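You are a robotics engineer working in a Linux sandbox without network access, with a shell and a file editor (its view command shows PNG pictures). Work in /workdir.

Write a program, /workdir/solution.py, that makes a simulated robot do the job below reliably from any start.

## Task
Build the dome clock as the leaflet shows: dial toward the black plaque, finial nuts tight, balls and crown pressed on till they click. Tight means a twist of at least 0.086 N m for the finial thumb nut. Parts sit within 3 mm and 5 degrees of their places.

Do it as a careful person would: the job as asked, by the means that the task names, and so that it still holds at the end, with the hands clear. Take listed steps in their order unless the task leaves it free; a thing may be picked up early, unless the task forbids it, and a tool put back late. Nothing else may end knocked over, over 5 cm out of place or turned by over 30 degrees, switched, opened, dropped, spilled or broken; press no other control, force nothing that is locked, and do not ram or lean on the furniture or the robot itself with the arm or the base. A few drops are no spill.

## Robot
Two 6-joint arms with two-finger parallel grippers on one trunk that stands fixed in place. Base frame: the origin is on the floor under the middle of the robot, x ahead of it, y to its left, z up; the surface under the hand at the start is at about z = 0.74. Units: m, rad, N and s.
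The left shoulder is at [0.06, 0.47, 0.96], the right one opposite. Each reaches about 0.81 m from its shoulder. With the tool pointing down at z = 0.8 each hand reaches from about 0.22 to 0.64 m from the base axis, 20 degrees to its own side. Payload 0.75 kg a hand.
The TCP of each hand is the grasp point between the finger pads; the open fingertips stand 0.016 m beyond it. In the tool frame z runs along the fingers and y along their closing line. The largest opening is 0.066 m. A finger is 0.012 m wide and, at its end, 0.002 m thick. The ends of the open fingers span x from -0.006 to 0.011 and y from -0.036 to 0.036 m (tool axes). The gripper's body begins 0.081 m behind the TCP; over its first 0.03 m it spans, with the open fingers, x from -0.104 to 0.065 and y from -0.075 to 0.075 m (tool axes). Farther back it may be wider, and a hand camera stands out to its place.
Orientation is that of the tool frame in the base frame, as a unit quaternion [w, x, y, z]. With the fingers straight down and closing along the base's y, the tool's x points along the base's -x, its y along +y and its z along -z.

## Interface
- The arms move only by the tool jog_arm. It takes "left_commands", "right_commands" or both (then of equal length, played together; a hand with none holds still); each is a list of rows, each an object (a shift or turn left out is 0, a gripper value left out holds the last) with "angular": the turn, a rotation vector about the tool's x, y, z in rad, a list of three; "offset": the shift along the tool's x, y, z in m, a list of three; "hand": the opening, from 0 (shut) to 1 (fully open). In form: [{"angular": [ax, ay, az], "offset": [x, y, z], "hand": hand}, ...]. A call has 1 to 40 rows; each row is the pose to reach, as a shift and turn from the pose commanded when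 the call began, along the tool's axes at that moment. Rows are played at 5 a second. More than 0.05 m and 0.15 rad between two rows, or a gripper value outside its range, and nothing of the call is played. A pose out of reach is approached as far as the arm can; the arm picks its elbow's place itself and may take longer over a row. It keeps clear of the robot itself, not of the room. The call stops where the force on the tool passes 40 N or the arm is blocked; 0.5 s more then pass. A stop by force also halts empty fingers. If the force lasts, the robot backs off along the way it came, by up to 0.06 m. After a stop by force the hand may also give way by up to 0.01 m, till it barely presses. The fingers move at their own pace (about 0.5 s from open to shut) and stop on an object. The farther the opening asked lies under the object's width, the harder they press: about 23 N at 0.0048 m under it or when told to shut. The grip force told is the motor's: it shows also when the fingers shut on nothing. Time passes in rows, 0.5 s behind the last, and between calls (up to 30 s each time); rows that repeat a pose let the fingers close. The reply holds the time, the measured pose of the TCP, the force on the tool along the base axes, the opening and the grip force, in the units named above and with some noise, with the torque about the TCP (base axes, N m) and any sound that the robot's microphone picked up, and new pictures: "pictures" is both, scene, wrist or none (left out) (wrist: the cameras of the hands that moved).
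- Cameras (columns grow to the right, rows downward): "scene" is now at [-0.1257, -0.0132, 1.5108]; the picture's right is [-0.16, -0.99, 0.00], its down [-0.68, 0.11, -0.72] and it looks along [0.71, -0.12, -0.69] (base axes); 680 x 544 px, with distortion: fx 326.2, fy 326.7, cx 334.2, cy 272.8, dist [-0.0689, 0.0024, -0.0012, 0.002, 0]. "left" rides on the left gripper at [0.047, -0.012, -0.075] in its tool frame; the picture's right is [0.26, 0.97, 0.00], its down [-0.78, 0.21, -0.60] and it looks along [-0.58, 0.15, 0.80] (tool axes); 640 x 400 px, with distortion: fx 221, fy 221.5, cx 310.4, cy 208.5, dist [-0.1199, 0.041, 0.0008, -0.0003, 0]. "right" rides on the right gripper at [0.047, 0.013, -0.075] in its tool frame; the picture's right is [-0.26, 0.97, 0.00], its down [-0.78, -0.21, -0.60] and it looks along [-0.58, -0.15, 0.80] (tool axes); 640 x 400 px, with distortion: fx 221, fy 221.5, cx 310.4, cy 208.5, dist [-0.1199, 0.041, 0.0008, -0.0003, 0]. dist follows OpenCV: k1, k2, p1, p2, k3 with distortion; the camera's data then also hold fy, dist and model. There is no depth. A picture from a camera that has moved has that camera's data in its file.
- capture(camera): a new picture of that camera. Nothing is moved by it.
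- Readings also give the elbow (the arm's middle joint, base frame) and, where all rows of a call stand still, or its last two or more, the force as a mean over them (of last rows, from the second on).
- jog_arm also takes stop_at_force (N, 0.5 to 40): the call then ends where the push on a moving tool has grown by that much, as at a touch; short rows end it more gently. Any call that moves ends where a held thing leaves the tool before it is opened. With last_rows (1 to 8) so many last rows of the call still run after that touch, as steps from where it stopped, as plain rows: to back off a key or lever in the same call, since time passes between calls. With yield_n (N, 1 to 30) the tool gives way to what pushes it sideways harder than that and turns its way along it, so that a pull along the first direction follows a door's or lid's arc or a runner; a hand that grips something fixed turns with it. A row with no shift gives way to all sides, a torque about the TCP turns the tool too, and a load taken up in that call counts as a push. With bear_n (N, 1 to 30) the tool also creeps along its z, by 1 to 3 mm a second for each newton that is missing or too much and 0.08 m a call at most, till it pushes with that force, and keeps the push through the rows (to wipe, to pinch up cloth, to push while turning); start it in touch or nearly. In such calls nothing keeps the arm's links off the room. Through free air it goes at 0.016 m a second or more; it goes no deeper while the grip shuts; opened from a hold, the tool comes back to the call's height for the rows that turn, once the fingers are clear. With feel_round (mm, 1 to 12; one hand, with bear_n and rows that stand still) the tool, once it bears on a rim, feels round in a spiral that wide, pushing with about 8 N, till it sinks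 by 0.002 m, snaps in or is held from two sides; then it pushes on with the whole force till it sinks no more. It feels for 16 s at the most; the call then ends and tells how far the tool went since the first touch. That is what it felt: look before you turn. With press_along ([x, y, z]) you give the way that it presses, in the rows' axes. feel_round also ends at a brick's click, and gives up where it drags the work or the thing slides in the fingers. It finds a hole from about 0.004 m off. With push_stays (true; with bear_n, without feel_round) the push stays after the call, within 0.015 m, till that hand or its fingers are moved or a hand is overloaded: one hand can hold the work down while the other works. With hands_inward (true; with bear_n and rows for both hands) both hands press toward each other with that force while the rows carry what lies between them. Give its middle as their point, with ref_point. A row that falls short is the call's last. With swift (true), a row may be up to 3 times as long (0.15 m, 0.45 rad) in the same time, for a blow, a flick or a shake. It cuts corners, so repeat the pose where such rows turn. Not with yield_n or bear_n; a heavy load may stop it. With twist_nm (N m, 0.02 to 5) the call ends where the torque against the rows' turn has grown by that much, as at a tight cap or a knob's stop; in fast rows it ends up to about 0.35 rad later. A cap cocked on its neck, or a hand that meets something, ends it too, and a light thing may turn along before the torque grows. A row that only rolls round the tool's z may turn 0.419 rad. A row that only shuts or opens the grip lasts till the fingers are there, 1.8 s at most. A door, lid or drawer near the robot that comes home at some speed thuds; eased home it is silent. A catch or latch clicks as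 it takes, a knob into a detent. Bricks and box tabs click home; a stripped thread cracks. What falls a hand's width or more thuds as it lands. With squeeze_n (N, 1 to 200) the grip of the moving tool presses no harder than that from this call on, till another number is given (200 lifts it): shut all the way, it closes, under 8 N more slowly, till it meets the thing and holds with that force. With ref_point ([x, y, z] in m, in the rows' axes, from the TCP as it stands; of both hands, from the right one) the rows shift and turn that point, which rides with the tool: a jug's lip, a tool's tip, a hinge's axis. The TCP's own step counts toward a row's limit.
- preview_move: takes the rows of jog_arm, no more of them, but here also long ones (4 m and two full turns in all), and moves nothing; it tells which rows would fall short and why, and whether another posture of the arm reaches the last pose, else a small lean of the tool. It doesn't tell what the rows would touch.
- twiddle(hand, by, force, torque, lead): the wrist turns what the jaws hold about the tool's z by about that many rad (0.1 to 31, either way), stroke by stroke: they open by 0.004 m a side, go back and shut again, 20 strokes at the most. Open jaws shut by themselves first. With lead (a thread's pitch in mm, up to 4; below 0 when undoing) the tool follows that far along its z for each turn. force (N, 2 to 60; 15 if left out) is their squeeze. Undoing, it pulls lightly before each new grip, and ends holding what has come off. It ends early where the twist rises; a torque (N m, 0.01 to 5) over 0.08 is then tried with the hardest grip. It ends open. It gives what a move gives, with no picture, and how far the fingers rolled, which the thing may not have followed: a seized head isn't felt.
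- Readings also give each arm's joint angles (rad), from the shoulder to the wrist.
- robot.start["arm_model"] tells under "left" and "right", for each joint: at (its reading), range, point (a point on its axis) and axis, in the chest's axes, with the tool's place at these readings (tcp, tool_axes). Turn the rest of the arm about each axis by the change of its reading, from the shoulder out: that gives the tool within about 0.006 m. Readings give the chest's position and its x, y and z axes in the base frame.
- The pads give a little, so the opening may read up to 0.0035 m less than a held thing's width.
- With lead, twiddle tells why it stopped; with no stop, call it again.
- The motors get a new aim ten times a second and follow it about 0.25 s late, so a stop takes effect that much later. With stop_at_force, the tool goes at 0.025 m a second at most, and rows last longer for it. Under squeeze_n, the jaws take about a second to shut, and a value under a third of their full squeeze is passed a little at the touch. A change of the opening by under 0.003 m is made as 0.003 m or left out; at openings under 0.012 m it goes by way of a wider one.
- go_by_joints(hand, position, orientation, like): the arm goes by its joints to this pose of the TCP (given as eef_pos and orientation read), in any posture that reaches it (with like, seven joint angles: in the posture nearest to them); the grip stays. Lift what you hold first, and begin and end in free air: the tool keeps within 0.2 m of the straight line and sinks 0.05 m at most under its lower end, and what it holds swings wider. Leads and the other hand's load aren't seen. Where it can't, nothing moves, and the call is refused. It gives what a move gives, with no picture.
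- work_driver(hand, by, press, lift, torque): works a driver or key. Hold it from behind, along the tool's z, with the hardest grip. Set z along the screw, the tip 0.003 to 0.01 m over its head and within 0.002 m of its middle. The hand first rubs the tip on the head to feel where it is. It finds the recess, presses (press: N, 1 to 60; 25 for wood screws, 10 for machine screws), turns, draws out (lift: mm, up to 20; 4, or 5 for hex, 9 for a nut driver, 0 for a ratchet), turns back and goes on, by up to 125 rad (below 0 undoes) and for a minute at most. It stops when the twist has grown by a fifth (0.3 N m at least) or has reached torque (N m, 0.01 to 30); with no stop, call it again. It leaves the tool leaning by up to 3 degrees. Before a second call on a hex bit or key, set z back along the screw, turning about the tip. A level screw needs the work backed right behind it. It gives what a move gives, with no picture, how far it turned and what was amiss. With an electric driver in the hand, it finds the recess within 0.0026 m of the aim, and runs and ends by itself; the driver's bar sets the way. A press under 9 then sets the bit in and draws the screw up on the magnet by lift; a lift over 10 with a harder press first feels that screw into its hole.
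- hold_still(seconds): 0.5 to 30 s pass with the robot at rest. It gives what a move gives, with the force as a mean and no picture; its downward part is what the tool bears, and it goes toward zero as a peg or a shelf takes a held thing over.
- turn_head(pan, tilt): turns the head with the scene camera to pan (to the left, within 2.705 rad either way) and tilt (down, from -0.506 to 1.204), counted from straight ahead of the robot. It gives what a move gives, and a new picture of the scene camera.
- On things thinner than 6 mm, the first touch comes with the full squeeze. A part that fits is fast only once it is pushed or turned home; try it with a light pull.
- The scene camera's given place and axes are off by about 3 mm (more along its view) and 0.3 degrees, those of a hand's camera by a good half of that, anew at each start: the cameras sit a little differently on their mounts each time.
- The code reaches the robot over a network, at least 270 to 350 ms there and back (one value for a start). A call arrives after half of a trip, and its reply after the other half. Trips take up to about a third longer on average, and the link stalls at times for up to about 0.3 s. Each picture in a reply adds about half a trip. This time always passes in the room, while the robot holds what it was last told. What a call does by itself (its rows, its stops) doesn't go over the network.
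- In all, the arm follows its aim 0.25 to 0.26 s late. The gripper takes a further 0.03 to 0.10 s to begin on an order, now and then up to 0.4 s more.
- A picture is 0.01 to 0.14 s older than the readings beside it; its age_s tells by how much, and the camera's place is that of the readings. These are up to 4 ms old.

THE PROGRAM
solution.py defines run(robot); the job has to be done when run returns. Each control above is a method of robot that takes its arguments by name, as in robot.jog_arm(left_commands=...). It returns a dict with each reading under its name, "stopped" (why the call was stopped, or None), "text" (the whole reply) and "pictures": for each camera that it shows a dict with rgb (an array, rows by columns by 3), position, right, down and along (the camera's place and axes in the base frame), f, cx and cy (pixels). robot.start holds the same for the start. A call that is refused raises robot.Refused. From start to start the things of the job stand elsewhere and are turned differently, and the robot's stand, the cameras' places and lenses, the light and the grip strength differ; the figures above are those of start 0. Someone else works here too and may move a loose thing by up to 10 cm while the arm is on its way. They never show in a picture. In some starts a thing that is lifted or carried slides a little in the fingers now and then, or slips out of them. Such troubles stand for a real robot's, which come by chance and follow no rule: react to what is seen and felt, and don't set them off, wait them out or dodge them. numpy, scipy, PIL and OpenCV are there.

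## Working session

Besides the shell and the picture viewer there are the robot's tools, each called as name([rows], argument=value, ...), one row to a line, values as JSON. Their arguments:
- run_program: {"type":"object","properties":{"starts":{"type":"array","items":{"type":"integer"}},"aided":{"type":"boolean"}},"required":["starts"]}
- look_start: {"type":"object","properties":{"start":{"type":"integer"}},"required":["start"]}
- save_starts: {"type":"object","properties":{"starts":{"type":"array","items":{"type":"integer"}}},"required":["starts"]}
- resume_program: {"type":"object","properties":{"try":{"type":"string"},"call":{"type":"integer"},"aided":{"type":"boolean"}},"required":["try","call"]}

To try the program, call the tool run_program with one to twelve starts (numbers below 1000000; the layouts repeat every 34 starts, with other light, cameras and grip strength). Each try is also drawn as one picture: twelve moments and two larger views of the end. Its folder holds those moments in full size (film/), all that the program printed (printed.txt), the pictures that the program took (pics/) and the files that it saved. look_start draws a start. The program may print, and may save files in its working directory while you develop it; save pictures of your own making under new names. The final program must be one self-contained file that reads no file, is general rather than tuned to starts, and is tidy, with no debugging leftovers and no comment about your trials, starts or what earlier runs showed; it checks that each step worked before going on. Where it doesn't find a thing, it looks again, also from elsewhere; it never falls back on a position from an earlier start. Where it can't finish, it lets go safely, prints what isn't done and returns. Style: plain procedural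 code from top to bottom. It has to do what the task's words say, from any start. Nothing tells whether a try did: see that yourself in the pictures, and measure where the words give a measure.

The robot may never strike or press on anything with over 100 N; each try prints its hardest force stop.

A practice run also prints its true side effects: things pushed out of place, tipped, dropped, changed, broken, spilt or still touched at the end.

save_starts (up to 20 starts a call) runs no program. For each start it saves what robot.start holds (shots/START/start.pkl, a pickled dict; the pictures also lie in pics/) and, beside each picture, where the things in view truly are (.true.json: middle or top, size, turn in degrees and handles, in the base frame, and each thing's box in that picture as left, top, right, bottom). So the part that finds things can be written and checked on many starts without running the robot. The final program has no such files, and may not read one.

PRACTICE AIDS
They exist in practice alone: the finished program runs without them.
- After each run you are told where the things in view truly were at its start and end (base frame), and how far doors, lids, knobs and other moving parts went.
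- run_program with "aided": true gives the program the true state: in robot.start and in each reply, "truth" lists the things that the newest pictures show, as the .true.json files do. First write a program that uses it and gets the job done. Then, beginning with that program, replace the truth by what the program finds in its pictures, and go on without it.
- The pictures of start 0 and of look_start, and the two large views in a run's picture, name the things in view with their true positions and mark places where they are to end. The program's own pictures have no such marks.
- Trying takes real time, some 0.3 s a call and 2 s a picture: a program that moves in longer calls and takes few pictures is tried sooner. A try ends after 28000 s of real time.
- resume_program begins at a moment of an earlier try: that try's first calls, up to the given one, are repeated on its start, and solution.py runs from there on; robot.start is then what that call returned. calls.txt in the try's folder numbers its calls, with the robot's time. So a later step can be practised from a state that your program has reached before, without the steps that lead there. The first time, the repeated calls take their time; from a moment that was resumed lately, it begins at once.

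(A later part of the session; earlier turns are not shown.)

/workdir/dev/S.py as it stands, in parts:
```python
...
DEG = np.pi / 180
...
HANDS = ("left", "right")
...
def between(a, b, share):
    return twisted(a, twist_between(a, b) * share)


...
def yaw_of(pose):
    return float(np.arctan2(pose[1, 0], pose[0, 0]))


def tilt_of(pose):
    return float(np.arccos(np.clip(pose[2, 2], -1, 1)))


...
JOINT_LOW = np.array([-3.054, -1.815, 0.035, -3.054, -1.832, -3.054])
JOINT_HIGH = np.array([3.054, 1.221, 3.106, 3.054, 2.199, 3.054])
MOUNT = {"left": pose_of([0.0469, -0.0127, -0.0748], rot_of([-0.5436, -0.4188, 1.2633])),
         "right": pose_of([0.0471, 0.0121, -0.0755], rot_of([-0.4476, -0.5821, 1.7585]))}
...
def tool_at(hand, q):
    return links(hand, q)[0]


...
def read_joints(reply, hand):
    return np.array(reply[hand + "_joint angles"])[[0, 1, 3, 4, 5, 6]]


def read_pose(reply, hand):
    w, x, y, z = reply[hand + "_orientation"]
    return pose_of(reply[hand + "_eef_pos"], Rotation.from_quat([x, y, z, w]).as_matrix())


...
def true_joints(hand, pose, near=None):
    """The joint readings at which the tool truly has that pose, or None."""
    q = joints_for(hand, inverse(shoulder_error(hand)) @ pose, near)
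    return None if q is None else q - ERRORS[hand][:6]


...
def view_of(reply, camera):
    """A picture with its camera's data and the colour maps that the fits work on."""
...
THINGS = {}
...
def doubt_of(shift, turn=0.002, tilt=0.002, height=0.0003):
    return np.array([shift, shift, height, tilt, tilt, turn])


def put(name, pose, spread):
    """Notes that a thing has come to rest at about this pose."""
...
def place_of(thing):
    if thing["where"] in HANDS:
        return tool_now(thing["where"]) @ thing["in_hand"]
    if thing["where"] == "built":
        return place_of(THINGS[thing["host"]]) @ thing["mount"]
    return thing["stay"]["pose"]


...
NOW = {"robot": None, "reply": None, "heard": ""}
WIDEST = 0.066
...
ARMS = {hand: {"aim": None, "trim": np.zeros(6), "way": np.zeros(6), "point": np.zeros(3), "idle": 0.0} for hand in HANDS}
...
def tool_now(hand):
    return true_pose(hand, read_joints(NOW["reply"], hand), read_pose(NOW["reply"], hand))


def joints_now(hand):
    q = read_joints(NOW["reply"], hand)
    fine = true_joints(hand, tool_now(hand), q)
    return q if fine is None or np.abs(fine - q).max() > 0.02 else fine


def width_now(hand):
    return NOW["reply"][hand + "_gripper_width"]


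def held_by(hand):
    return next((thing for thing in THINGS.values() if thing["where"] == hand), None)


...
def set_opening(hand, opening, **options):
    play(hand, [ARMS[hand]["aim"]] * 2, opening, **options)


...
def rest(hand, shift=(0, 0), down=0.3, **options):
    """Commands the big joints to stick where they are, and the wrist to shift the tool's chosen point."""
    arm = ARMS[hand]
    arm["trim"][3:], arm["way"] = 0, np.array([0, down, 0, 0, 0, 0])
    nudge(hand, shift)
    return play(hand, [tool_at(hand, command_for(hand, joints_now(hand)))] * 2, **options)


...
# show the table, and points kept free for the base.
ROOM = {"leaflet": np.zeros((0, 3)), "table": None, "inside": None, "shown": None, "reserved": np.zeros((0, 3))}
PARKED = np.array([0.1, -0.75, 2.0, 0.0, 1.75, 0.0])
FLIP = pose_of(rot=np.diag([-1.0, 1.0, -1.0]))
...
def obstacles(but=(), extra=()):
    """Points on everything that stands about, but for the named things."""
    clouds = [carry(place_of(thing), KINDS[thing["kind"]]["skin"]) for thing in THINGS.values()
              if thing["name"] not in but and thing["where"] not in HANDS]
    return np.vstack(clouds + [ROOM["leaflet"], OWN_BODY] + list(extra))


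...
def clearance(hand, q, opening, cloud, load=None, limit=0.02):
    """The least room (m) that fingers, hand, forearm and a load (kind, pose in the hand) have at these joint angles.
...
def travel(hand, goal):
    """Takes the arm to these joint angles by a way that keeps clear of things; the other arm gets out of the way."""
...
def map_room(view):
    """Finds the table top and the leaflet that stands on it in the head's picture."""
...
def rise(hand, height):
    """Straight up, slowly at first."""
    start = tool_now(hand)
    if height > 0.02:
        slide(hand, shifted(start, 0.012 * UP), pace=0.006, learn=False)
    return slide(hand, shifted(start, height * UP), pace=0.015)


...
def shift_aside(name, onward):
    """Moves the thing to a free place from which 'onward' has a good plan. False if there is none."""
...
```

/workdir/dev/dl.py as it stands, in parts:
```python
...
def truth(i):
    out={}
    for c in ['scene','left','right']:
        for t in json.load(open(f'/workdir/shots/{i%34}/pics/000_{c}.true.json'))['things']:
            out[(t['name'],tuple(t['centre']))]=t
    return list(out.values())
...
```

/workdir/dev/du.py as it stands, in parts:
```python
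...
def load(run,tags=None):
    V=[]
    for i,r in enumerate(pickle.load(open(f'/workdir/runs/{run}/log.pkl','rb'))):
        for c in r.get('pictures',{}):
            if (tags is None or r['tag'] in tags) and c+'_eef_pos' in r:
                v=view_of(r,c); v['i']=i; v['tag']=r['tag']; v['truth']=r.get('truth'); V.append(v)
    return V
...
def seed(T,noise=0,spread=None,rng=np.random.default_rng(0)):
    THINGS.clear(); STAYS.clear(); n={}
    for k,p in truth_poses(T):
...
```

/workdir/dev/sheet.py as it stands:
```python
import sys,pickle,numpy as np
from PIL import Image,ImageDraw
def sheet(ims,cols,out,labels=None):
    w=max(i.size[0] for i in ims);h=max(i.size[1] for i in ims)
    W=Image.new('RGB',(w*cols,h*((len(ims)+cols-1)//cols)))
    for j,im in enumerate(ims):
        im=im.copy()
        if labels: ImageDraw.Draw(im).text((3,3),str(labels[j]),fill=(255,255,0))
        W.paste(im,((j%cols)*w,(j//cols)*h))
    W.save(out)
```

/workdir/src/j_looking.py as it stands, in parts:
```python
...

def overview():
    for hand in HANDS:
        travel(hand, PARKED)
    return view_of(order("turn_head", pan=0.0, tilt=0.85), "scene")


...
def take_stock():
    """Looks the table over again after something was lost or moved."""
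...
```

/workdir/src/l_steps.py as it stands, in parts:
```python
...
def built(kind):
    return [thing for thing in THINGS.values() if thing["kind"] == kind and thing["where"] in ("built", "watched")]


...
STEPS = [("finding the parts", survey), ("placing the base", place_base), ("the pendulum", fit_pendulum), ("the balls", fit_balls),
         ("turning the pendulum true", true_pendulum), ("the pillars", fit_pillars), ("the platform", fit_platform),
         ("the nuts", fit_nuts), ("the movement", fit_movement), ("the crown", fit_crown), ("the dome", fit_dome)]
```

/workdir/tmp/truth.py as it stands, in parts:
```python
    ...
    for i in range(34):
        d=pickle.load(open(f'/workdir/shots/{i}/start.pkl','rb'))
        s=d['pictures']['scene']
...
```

```bash
cd /workdir; cat dev/du.py dev/build.py; cat solution.py; ls tmp; df -h . | tail -1
```

```text
import sys; sys.path.insert(0,'/workdir/dev')
import build
if open('/workdir/dev/S.py').read()!=build.source(): open('/workdir/dev/S.py','w').write(build.source())
import S, pickle, json, glob, numpy as np, cv2
from S import *
from sheet import *
from dl import truth
np.set_printoptions(suppress=True,linewidth=200,precision=2)
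def load(run,tags=None):
    V=[]
    for i,r in enumerate(pickle.load(open(f'/workdir/runs/{run}/log.pkl','rb'))):
        for c in r.get('pictures',{}):
            if (tags is None or r['tag'] in tags) and c+'_eef_pos' in r:
                v=view_of(r,c); v['i']=i; v['tag']=r['tag']; v['truth']=r.get('truth'); V.append(v)
    return V
def overlay(view,items,box=None,zoom=3,edges=False,size=None,gain=1):
    """items: (body,pose,stuff)"""
    H,W=view['covered'].shape
    if box is None:
        P=np.vstack([pixels_of(view,carry(p,np.vstack(b['corners']))) for b,p,*_ in items]); lo=P.min(0);hi=P.max(0); c=(lo+hi)/2; r=min((hi-lo).max()/2+8,200)
        box=(int(c[0]-r),int(c[1]-r),int(c[0]-r)+int(2*r),int(c[1]-r)+int(2*r))
    if size: zoom=size/(box[2]-box[0])
    im=Image.fromarray(np.clip(view['rgb']*gain,0,255).astype(np.uint8)).crop(box); im=im.resize((round(im.size[0]*zoom),round(im.size[1]*zoom)),Image.BICUBIC); d=ImageDraw.Draw(im)
    for b,p,*st in items:
        eye=carry(inverse(p),view['pose'][:3,3]); X,_,_=outline(b,eye,4/zoom/view['focal'][0],0.3/221)
        for u in (pixels_of(view,carry(p,X))-box[:2]+.5)*zoom-.5: d.point(tuple(np.round(u)),fill=(255,0,255)); d.point(tuple(np.round(u)+[1,0]),fill=(255,0,255))
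        if edges and st:
            for u in (edge_terms(view,b,p,st[0],3)[3]-box[:2]+.5)*zoom-.5: d.point(tuple(np.round(u)),fill=(0,255,255))
    return im
def cal12():
    for h,e in (('left',[7.9,-1.0,3.3,-25.5,-19.0,24.9, -2.9,-1.7,.5, 5.3,-1.1, -1.6,-.4,.6,-1.3,-2.9,1.0]),('right',[1.5,-14.9,1.5,-1.1,-32.7,61.2, -6.4,-.2,-.6, -3.7,10.4, -.6,-.2,-1.2,.5,-3.3,.4])): ERRORS[h][:]=np.array(e)/1000
def rectified(view,centre,half,size=400,up=None,gain=1):
    """A virtual pinhole view looking straight at 'centre', +-half m across, vertical up."""
    eye=view['pose'][:3,3]; z=unit(np.array(centre)-eye); up=UP if up is None else np.array(up,float)
    x=unit(np.cross(z,up)); y=np.cross(z,x)
    g=(np.arange(size)+.5)/size*2-1
    P=np.array(centre)+half*(g[None,:,None]*x+g[:,None,None]*y)
    px=pixels_of(view,P).astype(np.float32)
    im=cv2.remap(view['rgb'],px[...,0],px[...,1],cv2.INTER_CUBIC)
    def proj(X):
        d=np.asarray(X)-eye; d=d/(d@z)[...,None]*norm(np.array(centre)-eye)
        return np.stack([d@x,d@y],-1)/half*size/2+size/2-.5
    return Image.fromarray(np.clip(im*gain,0,255).astype(np.uint8)),proj
def show(view,centre,half,items=(),size=400,up=None,gain=1,step=3):
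    im,proj=rectified(view,centre,half,size,up,gain); d=ImageDraw.Draw(im)
    for b,p,*st in items:
        eye=carry(inverse(p),view['pose'][:3,3]); dist=norm(np.array(centre)-view['pose'][:3,3])
        X,_,_=outline(b,eye,step*2*half/size/dist,0.2/221)
        for u in proj(carry(p,X)): d.point(tuple(np.round(u)),fill=(255,0,255))
    return im
NAMES={'clock base':'base','pendulum':'pendulum','clock pillar':'pillar','clock platform':'platform','clock movement':'movement','glass dome':'dome','pendulum ball':'ball','finial thumb nut':'nut','clock crown':'crown','clock parts board':'board','crown block':'block'}
def truth_poses(T):
    out=[]
    for t in T:
        k=NAMES.get(t['name'])
        if not k: continue
        x,y,z=t['centre']; R=rot_z(t['yaw']*DEG); foot=t['foot_top_z'][0]
        if k in('nut','crown') and t['tilt']>45:
            R=R@rot_z(np.pi*(k=='crown'))@rot_y(np.pi/2); p=np.array([x,y,foot+{'nut':.008,'crown':.0084}[k]])-R[:,2]*{'nut':.014,'crown':.017}[k]
        else: p=np.array([x,y,.7595 if k=='platform' and abs(foot-.76)<.002 else foot])+R@[0,{'base':.001,'movement':.002}.get(k,0),0]
        out.append((k,pose_of(p,R)))
    return out
def seed(T,noise=0,spread=None,rng=np.random.default_rng(0)):
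    THINGS.clear(); STAYS.clear(); n={}
    for k,p in truth_poses(T):
        n[k]=n.get(k,-1)+1; name=k+(' %d'%(n[k]+1) if k in('ball','nut','pillar') else '')
        put(name,twisted(p,np.r_[rng.normal(size=2)*noise,0,0,0,rng.normal()*noise*5]),np.array([.01,.01,.0003,.002,.002,.1]) if spread is None else spread)
def compare(T):
    P=truth_poses(T); out=[]
    for t in THINGS.values():
        c=[p for k,p in P if k==t['kind']]
        if not c: continue
        p=place_of(t); mid=KINDS[t['kind']]['features'][0][0]['middle']*(t['kind'] in('nut','crown','ball')); q=min(c,key=lambda q:gap(p,q)); n=KINDS[t['kind']]['turns']
        ang=wrap(yaw_of(p)-yaw_of(q),2*np.pi/n)/DEG if n else np.arccos(np.clip(p[:3,2]@q[:3,2],-1,1))/DEG
        out.append((t['name'],(carry(p,mid)-carry(q,mid))*1e3,ang,len(t['stay']['sightings'])))
    return out
def pcompare(T): print('; '.join(f"{n} {d[0]:.1f},{d[1]:.1f},{d[2]:.1f} {a:.1f}° n{k}" for n,d,a,k in compare(T)))
import glob,sys
def source(): return ''.join(open(f).read() for f in sorted(glob.glob('/workdir/src/*.py')))
if __name__=='__main__':
    open('/workdir/dev/S.py','w').write(source())
import sys; sys.path.insert(0,'/workdir/dev')
from X import *
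@guarded
def run(robot):
    for h in HANDS:
        play(h,[shifted(ARMS[h]['aim'],max(0.01,1.06-ARMS[h]['aim'][2,3])*UP)])
        swing(h,PARKED)
    tag('scene'); S.order('turn_head',pan=0.0,tilt=0.85)
    for h in HANDS:
        s=-MIRROR[h]; tag('high')
        for x,y,head,lean in ((.36,.36,0,-15),(.43,.16,90,-15),(.32,.10,-15,-5),(.46,.22,-95,-15)):
            travel(h,true_joints(h,pose_of([x,s*y,1.03],tool_rot(s*head*DEG,lean*DEG)))); picture(h)
a.png
a.txt
b.png
b.txt
band.py
band2.py
c1.py
err.py
f1.py
f2.py
f3.py
fit.pkl
fit2.pkl
fit3a.pkl
fit3b.pkl
fit3c.pkl
fit3d.pkl
fit3g.pkl
fit3s.pkl
ik.py
mk12.py
mk46.py
o1
o2
oa
ob
oc
od
p1.py
p2.py
p3.py
p4.py
p5.py
p6.py
plan.py
s1.py
s2.py
s3.py
s4.py
s5.py
s6.py
sheet0.png
sheet1.png
sheet2.png
stiff.py
stiff2.py
truth.py
v.png
v1.py
/dev/vda        252G  2.3G   79G   3% /
```

View /workdir/start0/pics/000_scene.png

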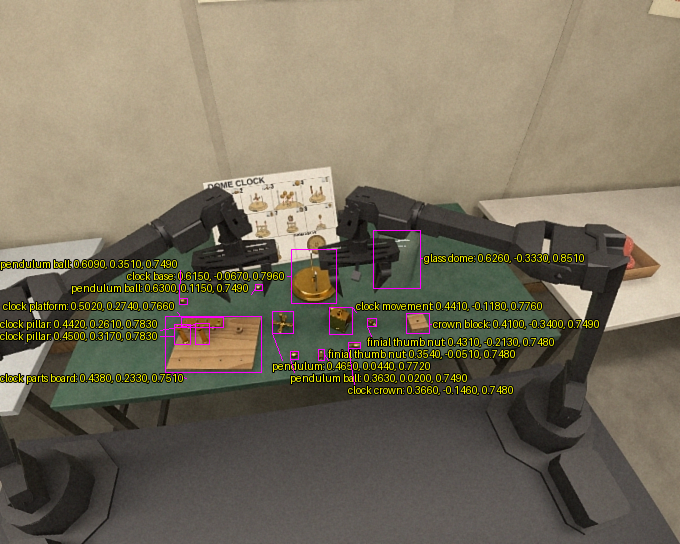

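```bash
cd /workdir; cat > src/m_run.py <<'EOF'


# ---------------------------------------------------------------- the whole job

ATTEMPTS = 10


def stand_back():
    """After a mishap, a hand that is down among the things lets go of what isn't its load, and rises."""
    for hand in HANDS:
        if np.abs(joints_now(hand) - PARKED).max() > 0.15:
            rest(hand)
            if not held_by(hand) and width_now(hand) < 0.05:
                set_opening(hand, width_now(hand) + 0.009)
            if clearance(hand, joints_now(hand), width_now(hand), obstacles(), limit=0.05) < 0.04 or held_by(hand):
                rise(hand, 0.06)


def give_up():
    """Sets down what a hand still holds, and takes the arms away."""
    for action in (stand_back, unload, park):
        try:
            action()
        except (RuntimeError, NOW["robot"].Refused) as trouble:
            print("While giving up:", trouble)


def unload():
    for thing in filter(None, map(held_by, HANDS)):
        shift_aside(thing["name"], lambda pose: {"cost": 0.0})


def park():
    for hand in HANDS:
        travel(hand, PARKED)


def carry_out(title, step):
    """Does one step; after a mishap it looks the table over and goes on from where things then are."""
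    for attempt in range(ATTEMPTS):
        try:
            if attempt:
                stand_back()
                if step is not survey:
                    take_stock()
            step()
            return True
        except (RuntimeError, NOW["robot"].Refused) as trouble:
            print("At %s: %s." % (title, trouble))
    return False


def run(robot):
    NOW.update(robot=robot, reply=robot.start)
    for hand in HANDS:
        ARMS[hand]["aim"] = read_pose(robot.start, hand)
    for number, (title, step) in enumerate(STEPS):
        if not carry_out(title, step):
            give_up()
            print("Not done:", ", ".join(title for title, _ in STEPS[number:]))
            return
    print("The clock is built.")
EOF
python - <<'EOF'
import re
p='/workdir/src/l_steps.py'; s=open(p).read()
s=s.replace('''("the dome", fit_dome)]''','''("the dome", fit_dome),
         ("clearing the hands", park)]''')
open(p,'w').write(s)
p='/workdir/src/j_looking.py'; s=open(p).read()
s=s.replace('''def overview():
    for hand in HANDS:
        travel(hand, PARKED)
''','''def park():
    for hand in HANDS:
        travel(hand, PARKED)


def overview():
    park()
''')
open(p,'w').write(s)
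p='/workdir/src/m_run.py'; s=open(p).read()
s=s.replace('''def park():
    for hand in HANDS:
        travel(hand, PARKED)


''','')
open(p,'w').write(s)
EOF
cat dev/dl.py; python -c "
import sys; sys.path.insert(0,'dev')
from du import *
for t in truth(0): print({k:v for k,v in t.items() if k!='box'})
"; ls runs | tail -15; cat tmp/plan.py
```

```text
import numpy as np, pickle, json
from scipy.spatial.transform import Rotation as Rot
def q2R(q): return Rot.from_quat([q[1],q[2],q[3],q[0]]).as_matrix()
def R2q(R):
    x,y,z,w=Rot.from_matrix(R).as_quat(); return [float(w),float(x),float(y),float(z)]
DOWN=np.diag([-1.,1,-1])
SH={'left':np.array([0.06,0.47,0.96]),'right':np.array([0.06,-0.47,0.96])}
def ori(yaw=0,pitch=0,roll=0):
    return Rot.from_euler('z',yaw,degrees=True).as_matrix()@Rot.from_euler('y',-pitch,degrees=True).as_matrix()@DOWN@Rot.from_euler('z',roll,degrees=True).as_matrix()
def az(h,p): return np.degrees(np.arctan2(p[1]-SH[h][1],p[0]-SH[h][0]))
class Dev:
    def __init__(s,robot):
        s.r=robot; st=robot.start; s.last=st; s.log=[]; s.f=open('log.txt','w')
        s.cmd={h:(np.array(st[h+'_eef_pos']),q2R(st[h+'_orientation'])) for h in ('left','right')}
    def rec(s,r,tag):
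        s.last=r
        d={k:v for k,v in r.items()}; d['tag']=tag; d['cmd']=dict(s.cmd)
        s.log.append(d)
    def out(s,*a): print(*a,file=s.f,flush=True)
    def save(s): pickle.dump(s.log,open('log.pkl','wb'))
    def show(s,h,r,tag=''):
        p,R=s.cmd[h]; e=np.array(r[h+'_eef_pos'])-p; a=Rot.from_matrix(q2R(r[h+'_orientation'])@R.T).as_rotvec(degrees=True)
        extra=[l for l in r['text'].split('\n') if not l.startswith(('left_','right_','chest','head','time')) and 'joints allow' not in l]
        s.out(f"{r['time']:6.1f} {tag} {h} at {np.round(r[h+'_eef_pos'],4)} err {np.round(e*1000,1)} {np.round(a,1)} F {r[h+'_wrist_force']} T {r[h+'_wrist_torque']} w {r[h+'_gripper_width']} g {r[h+'_gripper_force']}",r['stopped'],extra)
    def move(s,h,p,R,pics='none',tag='',hand=None,step=0.035,hold=0,**kw):
        p0,R0=s.cmd[h]; p=np.array(p,float)
        d=R0.T@(p-p0); rv=Rot.from_matrix(R0.T@R).as_rotvec()
        n=int(max(np.linalg.norm(d)/step,np.linalg.norm(rv)/0.14))+1
        rows=[{'offset':(d*k/n).tolist(),'angular':(rv*k/n).tolist()} for k in list(range(1,n+1))+[n]*hold]
        if hand is not None:
            for r in rows: r['hand']=hand
        r=s.r.jog_arm(**{h+'_commands':rows},pictures=pics,**kw)
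        s.cmd[h]=(p,R); s.rec(r,tag); s.show(h,r,tag)
        return r
    def goj(s,h,p,R,tag=''):
        r=s.r.go_by_joints(hand=h,position=list(map(float,p)),orientation=R2q(R))
        s.cmd[h]=(np.array(p,float),R); s.rec(r,tag); s.show(h,r,tag)
        return r
def truth(i):
    out={}
    for c in ['scene','left','right']:
        for t in json.load(open(f'/workdir/shots/{i%34}/pics/000_{c}.true.json'))['things']:
            out[(t['name'],tuple(t['centre']))]=t
    return list(out.values())
def find(T,name): return [t for t in T if t['name']==name]
{'name': 'clock base', 'centre': [0.615, -0.067, 0.796], 'size': [0.154, 0.156, 0.113], 'yaw': 2.0, 'tilt': 0, 'foot_top_z': [0.74, 0.853]}
{'name': 'pendulum', 'centre': [0.465, 0.044, 0.772], 'size': [0.047, 0.047, 0.064], 'yaw': 25.0, 'tilt': 0, 'foot_top_z': [0.74, 0.804]}
{'name': 'clock pillar', 'centre': [0.45, 0.317, 0.783], 'size': [0.017, 0.016, 0.07], 'yaw': -98.0, 'tilt': 0, 'foot_top_z': [0.748, 0.818]}
{'name': 'clock pillar', 'centre': [0.442, 0.261, 0.783], 'size': [0.017, 0.016, 0.07], 'yaw': -98.0, 'tilt': 0, 'foot_top_z': [0.748, 0.818]}
{'name': 'clock platform', 'centre': [0.502, 0.274, 0.766], 'size': [0.116, 0.028, 0.013], 'yaw': -98.0, 'tilt': 0, 'foot_top_z': [0.76, 0.773]}
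{'name': 'clock movement', 'centre': [0.441, -0.118, 0.776], 'size': [0.062, 0.032, 0.072], 'yaw': 53.0, 'tilt': 0, 'foot_top_z': [0.74, 0.812]}
{'name': 'glass dome', 'centre': [0.626, -0.333, 0.851], 'size': [0.134, 0.134, 0.222], 'yaw': -145.0, 'tilt': 0, 'foot_top_z': [0.74, 0.962]}
{'name': 'pendulum ball', 'centre': [0.503, -0.105, 0.749], 'size': [0.021, 0.021, 0.019], 'yaw': 106.0, 'tilt': 0, 'foot_top_z': [0.74, 0.759]}
{'name': 'pendulum ball', 'centre': [0.363, 0.02, 0.749], 'size': [0.021, 0.021, 0.019], 'yaw': -75.0, 'tilt': 0, 'foot_top_z': [0.74, 0.759]}
{'name': 'pendulum ball', 'centre': [0.63, 0.115, 0.749], 'size': [0.021, 0.021, 0.019], 'yaw': 76.0, 'tilt': 0, 'foot_top_z': [0.74, 0.759]}
{'name': 'pendulum ball', 'centre': [0.609, 0.351, 0.749], 'size': [0.021, 0.021, 0.019], 'yaw': 34.0, 'tilt': 0, 'foot_top_z': [0.74, 0.759]}
{'name': 'finial thumb nut', 'centre': [0.431, -0.213, 0.748], 'size': [0.016, 0.016, 0.028], 'yaw': -145.0, 'tilt': 90, 'foot_top_z': [0.74, 0.756]}
{'name': 'finial thumb nut', 'centre': [0.354, -0.051, 0.748], 'size': [0.016, 0.016, 0.028], 'yaw': -8.0, 'tilt': 90, 'foot_top_z': [0.74, 0.756]}
{'name': 'clock crown', 'centre': [0.366, -0.146, 0.748], 'size': [0.017, 0.017, 0.034], 'yaw': 83.0, 'tilt': 90, 'foot_top_z': [0.74, 0.757]}
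{'name': 'clock parts board', 'centre': [0.438, 0.233, 0.751], 'size': [0.23, 0.17, 0.022], 'yaw': -98.0, 'tilt': 0, 'foot_top_z': [0.74, 0.762]}
{'name': 'crown block', 'centre': [0.41, -0.34, 0.749], 'size': [0.05, 0.05, 0.019], 'yaw': -90.0, 'tilt': 0, 'foot_top_z': [0.74, 0.759]}
024_start46
025_start46
026_start46
027_start102
027_start103
027_start104
027_start105
027_start106
027_start107
027_start108
027_start109
027_start110
027_start111
027_start112
027_start113
import sys; sys.path.insert(0,'/workdir/dev')
from du import *
from PIL import Image, ImageDraw
def draw(poses,title='',sc=420,extra=()):
    W,H=int(1.1*sc),int(.62*sc); im=Image.new('RGB',(W,H),(40,80,60)); d=ImageDraw.Draw(im)
    f=lambda p:(W/2-p[1]*sc,H-(p[0]-.15)*sc)
    for h in HANDS:
        for r,c in((.58,(90,130,110)),):
            s=f(SHOULDER[h]); d.ellipse([s[0]-r*sc,s[1]-r*sc,s[0]+r*sc,s[1]+r*sc],outline=c)
    col={'board':(150,110,70),'block':(170,130,90),'base':(200,170,40),'dome':(120,170,200),'ball':(255,80,80),'nut':(80,255,80),'crown':(255,80,255),'movement':(255,255,255),'pendulum':(0,255,255)}
    for k,p in sorted(poses,key=lambda kp:kp[0]!='board'):
        for c in KINDS[k]['solid']['corners']:
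            P=np.array([f(x) for x in carry(p,c)],np.float32); h=cv2.convexHull(P)[:,0]; d.polygon([tuple(x) for x in h],fill=col.get(k,(230,200,90)))
        if k=='base':
            for s in(-1,1): u=f(carry(p,[s*.049,0,0])); d.ellipse([u[0]-2,u[1]-2,u[0]+2,u[1]+2],fill=(0,0,0))
            d.line([f(p[:3,3]),f(carry(p,[0,-.077,0]))],fill=(0,0,0))
    for P in extra:
        for x in P: d.point(f(x),fill=(255,255,255))
    d.text((2,2),title); return im
if __name__=='__main__':
    for part in (0,1):
        ims=[draw(truth_poses(truth(i)),str(i)) for i in range(17*part,17*part+17)]
        sheet(ims,3,f'/workdir/tmp/sheet{part}.png')
```

```bash
cd /workdir; cat > dev/dry.py <<'EOF'
"""kinematic dry run: dry.py layouts... (no vision, no physics)"""
import sys,time,traceback; sys.path.insert(0,'/workdir/dev'); sys.path.insert(0,'/workdir/tmp')
from du import *
import S
V='-v' in sys.argv
Q={}; W={}; C={'t':0,'want':None}; EV=[]
class Robot:
    class Refused(Exception): pass
S.NOW['robot']=Robot
def reply():
    r={'stopped':None,'text':''}
    for h in HANDS:
        p=tool_at(h,Q[h]); x,y,z,w=Rotation.from_matrix(p[:3,:3]).as_quat()
        r.update({h+'_eef_pos':p[:3,3],h+'_orientation':[w,x,y,z],h+'_joint angles':np.insert(Q[h],2,0),h+'_gripper_width':W[h],h+'_wrist_force':[0,0,0],h+'_wrist_torque':[0,0,0]})
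    S.NOW['reply']=r; return r
def check(h):
    th=held_by(h)
def slide(h,goal,**k):
    st=tool_now(h)
    for s in np.linspace(0,1,6)[1:]:
        q=true_joints(h,between(st,goal,s),Q[h])
        if q is None: raise RuntimeError('slide out of reach')
        if (q<JOINT_LOW).any() or (q>JOINT_HIGH).any(): raise RuntimeError('slide joint limit')
        Q[h]=q
    reply(); C['t']+=1.8; return True
def swing(h,q,splits=2): C['t']+=3; Q[h]=np.array(q); reply(); return True
def set_opening(h,o,**k):
    W[h]=o if o>0 or C['want'] is None else C['want']; C['want']=None if o==0 else C['want']; reply(); C['t']+=1.5
def picture(h):
    C['t']+=1.3; return {'pose':tool_now(h)@MOUNT[h],'seen':list(THINGS),'camera':h}
reach0=S.reach_for
def reach_for(t,plan):
    reach0(t,plan); C['want']=plan['width']
    EV.append(f"take {t['name']} {plan['hand'][0]} lean{tilt_of(plan['take']['tool']@FLIP)/DEG:.0f} c{plan['cost']:.1f}")
sd0=S.set_down
def set_down(t,plan): EV.append(f"  down {np.round(plan['goal'][:2,3],2)} tilt{tilt_of(plan['goal'])/DEG:.0f}"); sd0(t,plan)
drag0=S.drag
def drag(plan):
    a=place_of(THINGS['base']); drag0(plan); b=place_of(THINGS['base']); EV.append(f"  drag {np.round(a[:2,3],2)} {yaw_of(a)/DEG:.0f} -> {np.round(b[:2,3],2)} {yaw_of(b)/DEG:.0f}")
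def press(h,g,f,**k): S.NOW['heard']='snap'; return True
def screw(n,h): C['t']+=70; set_opening(h,.026); return place_of(n)[:3,3].copy()
def ft(thing,views,within): return 2
def sink(h,g): return slide(h,g)
for k,f in dict(slide=slide,swing=swing,set_opening=set_opening,picture=picture,look=picture,take_in=lambda v:v,notice=lambda v,n=None:list(THINGS),measure_held=lambda *a:True,
  sink=sink,nudge=lambda *a:None,rest=lambda *a,**k:True,press=press,screw_down=screw,find_turn=ft,find_rods=lambda v,w:put('base',place_of(THINGS['base']),doubt_of(.001)),
  front_evidence=lambda *a:1.,reach_for=reach_for,set_down=set_down,drag=drag,take_stock=lambda:None).items(): setattr(S,k,f)
def layout(i):
    st=pickle.load(open(f'/workdir/shots/{i}/start.pkl','rb'))
    map_room(view_of(st,'scene')); ROOM['reserved']=np.zeros((0,3))
    seed(truth(i))
    for h in HANDS: Q[h]=PARKED.copy(); W[h]=WIDEST
    reply()
if __name__=='__main__':
  for i in [int(a) for a in sys.argv[1:] if a[0]!='-']:
    layout(i); C['t']=0; EV.clear(); t0=time.time(); times=[]; res='ok'
    for title,step in S.STEPS[1:]:
        t1=time.time()
        try: step()
        except RuntimeError as e: res=f'FAIL {title}: {e}'; break
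        except Exception: res=traceback.format_exc(); break
        times.append(round(time.time()-t1))
    b=place_of(THINGS['base'])
    print(i,res,'sim %.0f'%C['t'],'cpu',times,'downs',sum('down' in e for e in EV),'drags',sum('drag' in e for e in EV),'maxc',max([float(e.split(' c')[-1]) for e in EV if e.startswith('take')]+[0]),np.round(b[:2,3],2),round(yaw_of(b)/DEG),flush=True)
    if V: print('   '+'; '.join(EV))
EOF
timeout 550 python dev/dry.py -v 12 0
```

```text
12 ok sim 1566 cpu [5, 1, 31, 0, 3, 1, 36, 2, 37, 1, 0] downs 5 drags 1 maxc 3.1 [ 0.35 -0.01] 112
   take base l lean0 c0.4;   drag [0.39 0.03] 172 -> [ 0.35 -0.01] 112; take pendulum l lean15 c0.9; take ball 2 l lean15 c2.2; take ball 4 l lean15 c1.9; take ball 3 l lean30 c1.6; take ball 1 l lean15 c1.8; take pillar 2 l lean0 c0.8; take pillar 1 l lean15 c1.2; take platform l lean0 c1.4; take nut 2 r lean15 c0.9;   down [ 0.27 -0.14] tilt90; take nut 2 r lean40 c1.8;   down [ 0.28 -0.15] tilt0; take nut 2 r lean0 c1.6; take nut 1 r lean15 c3.1;   down [ 0.45 -0.3 ] tilt90; take nut 1 r lean50 c1.5;   down [ 0.45 -0.31] tilt0; take nut 1 r lean0 c2.2; take movement r lean15 c0.9; take crown l lean15 c3.1;   down [0.25 0.11] tilt90; take crown l lean40 c2.6; take dome r lean40 c1.4
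0 FAIL placing the base: no hand can take hold of the base sim 237 cpu [] downs 5 drags 0 maxc 1.2 [ 0.61 -0.07] 2
   take pendulum r lean30 c1.2;   down [ 0.34 -0.24] tilt0; take movement r lean0 c0.7;   down [ 0.47 -0.45] tilt0; take ball 1 r lean15 c0.9;   down [ 0.5  -0.19] tilt0; take ball 2 r lean15 c0.8;   down [ 0.32 -0.12] tilt0; take nut 2 r lean0 c0.8;   down [ 0.48 -0.28] tilt90
```

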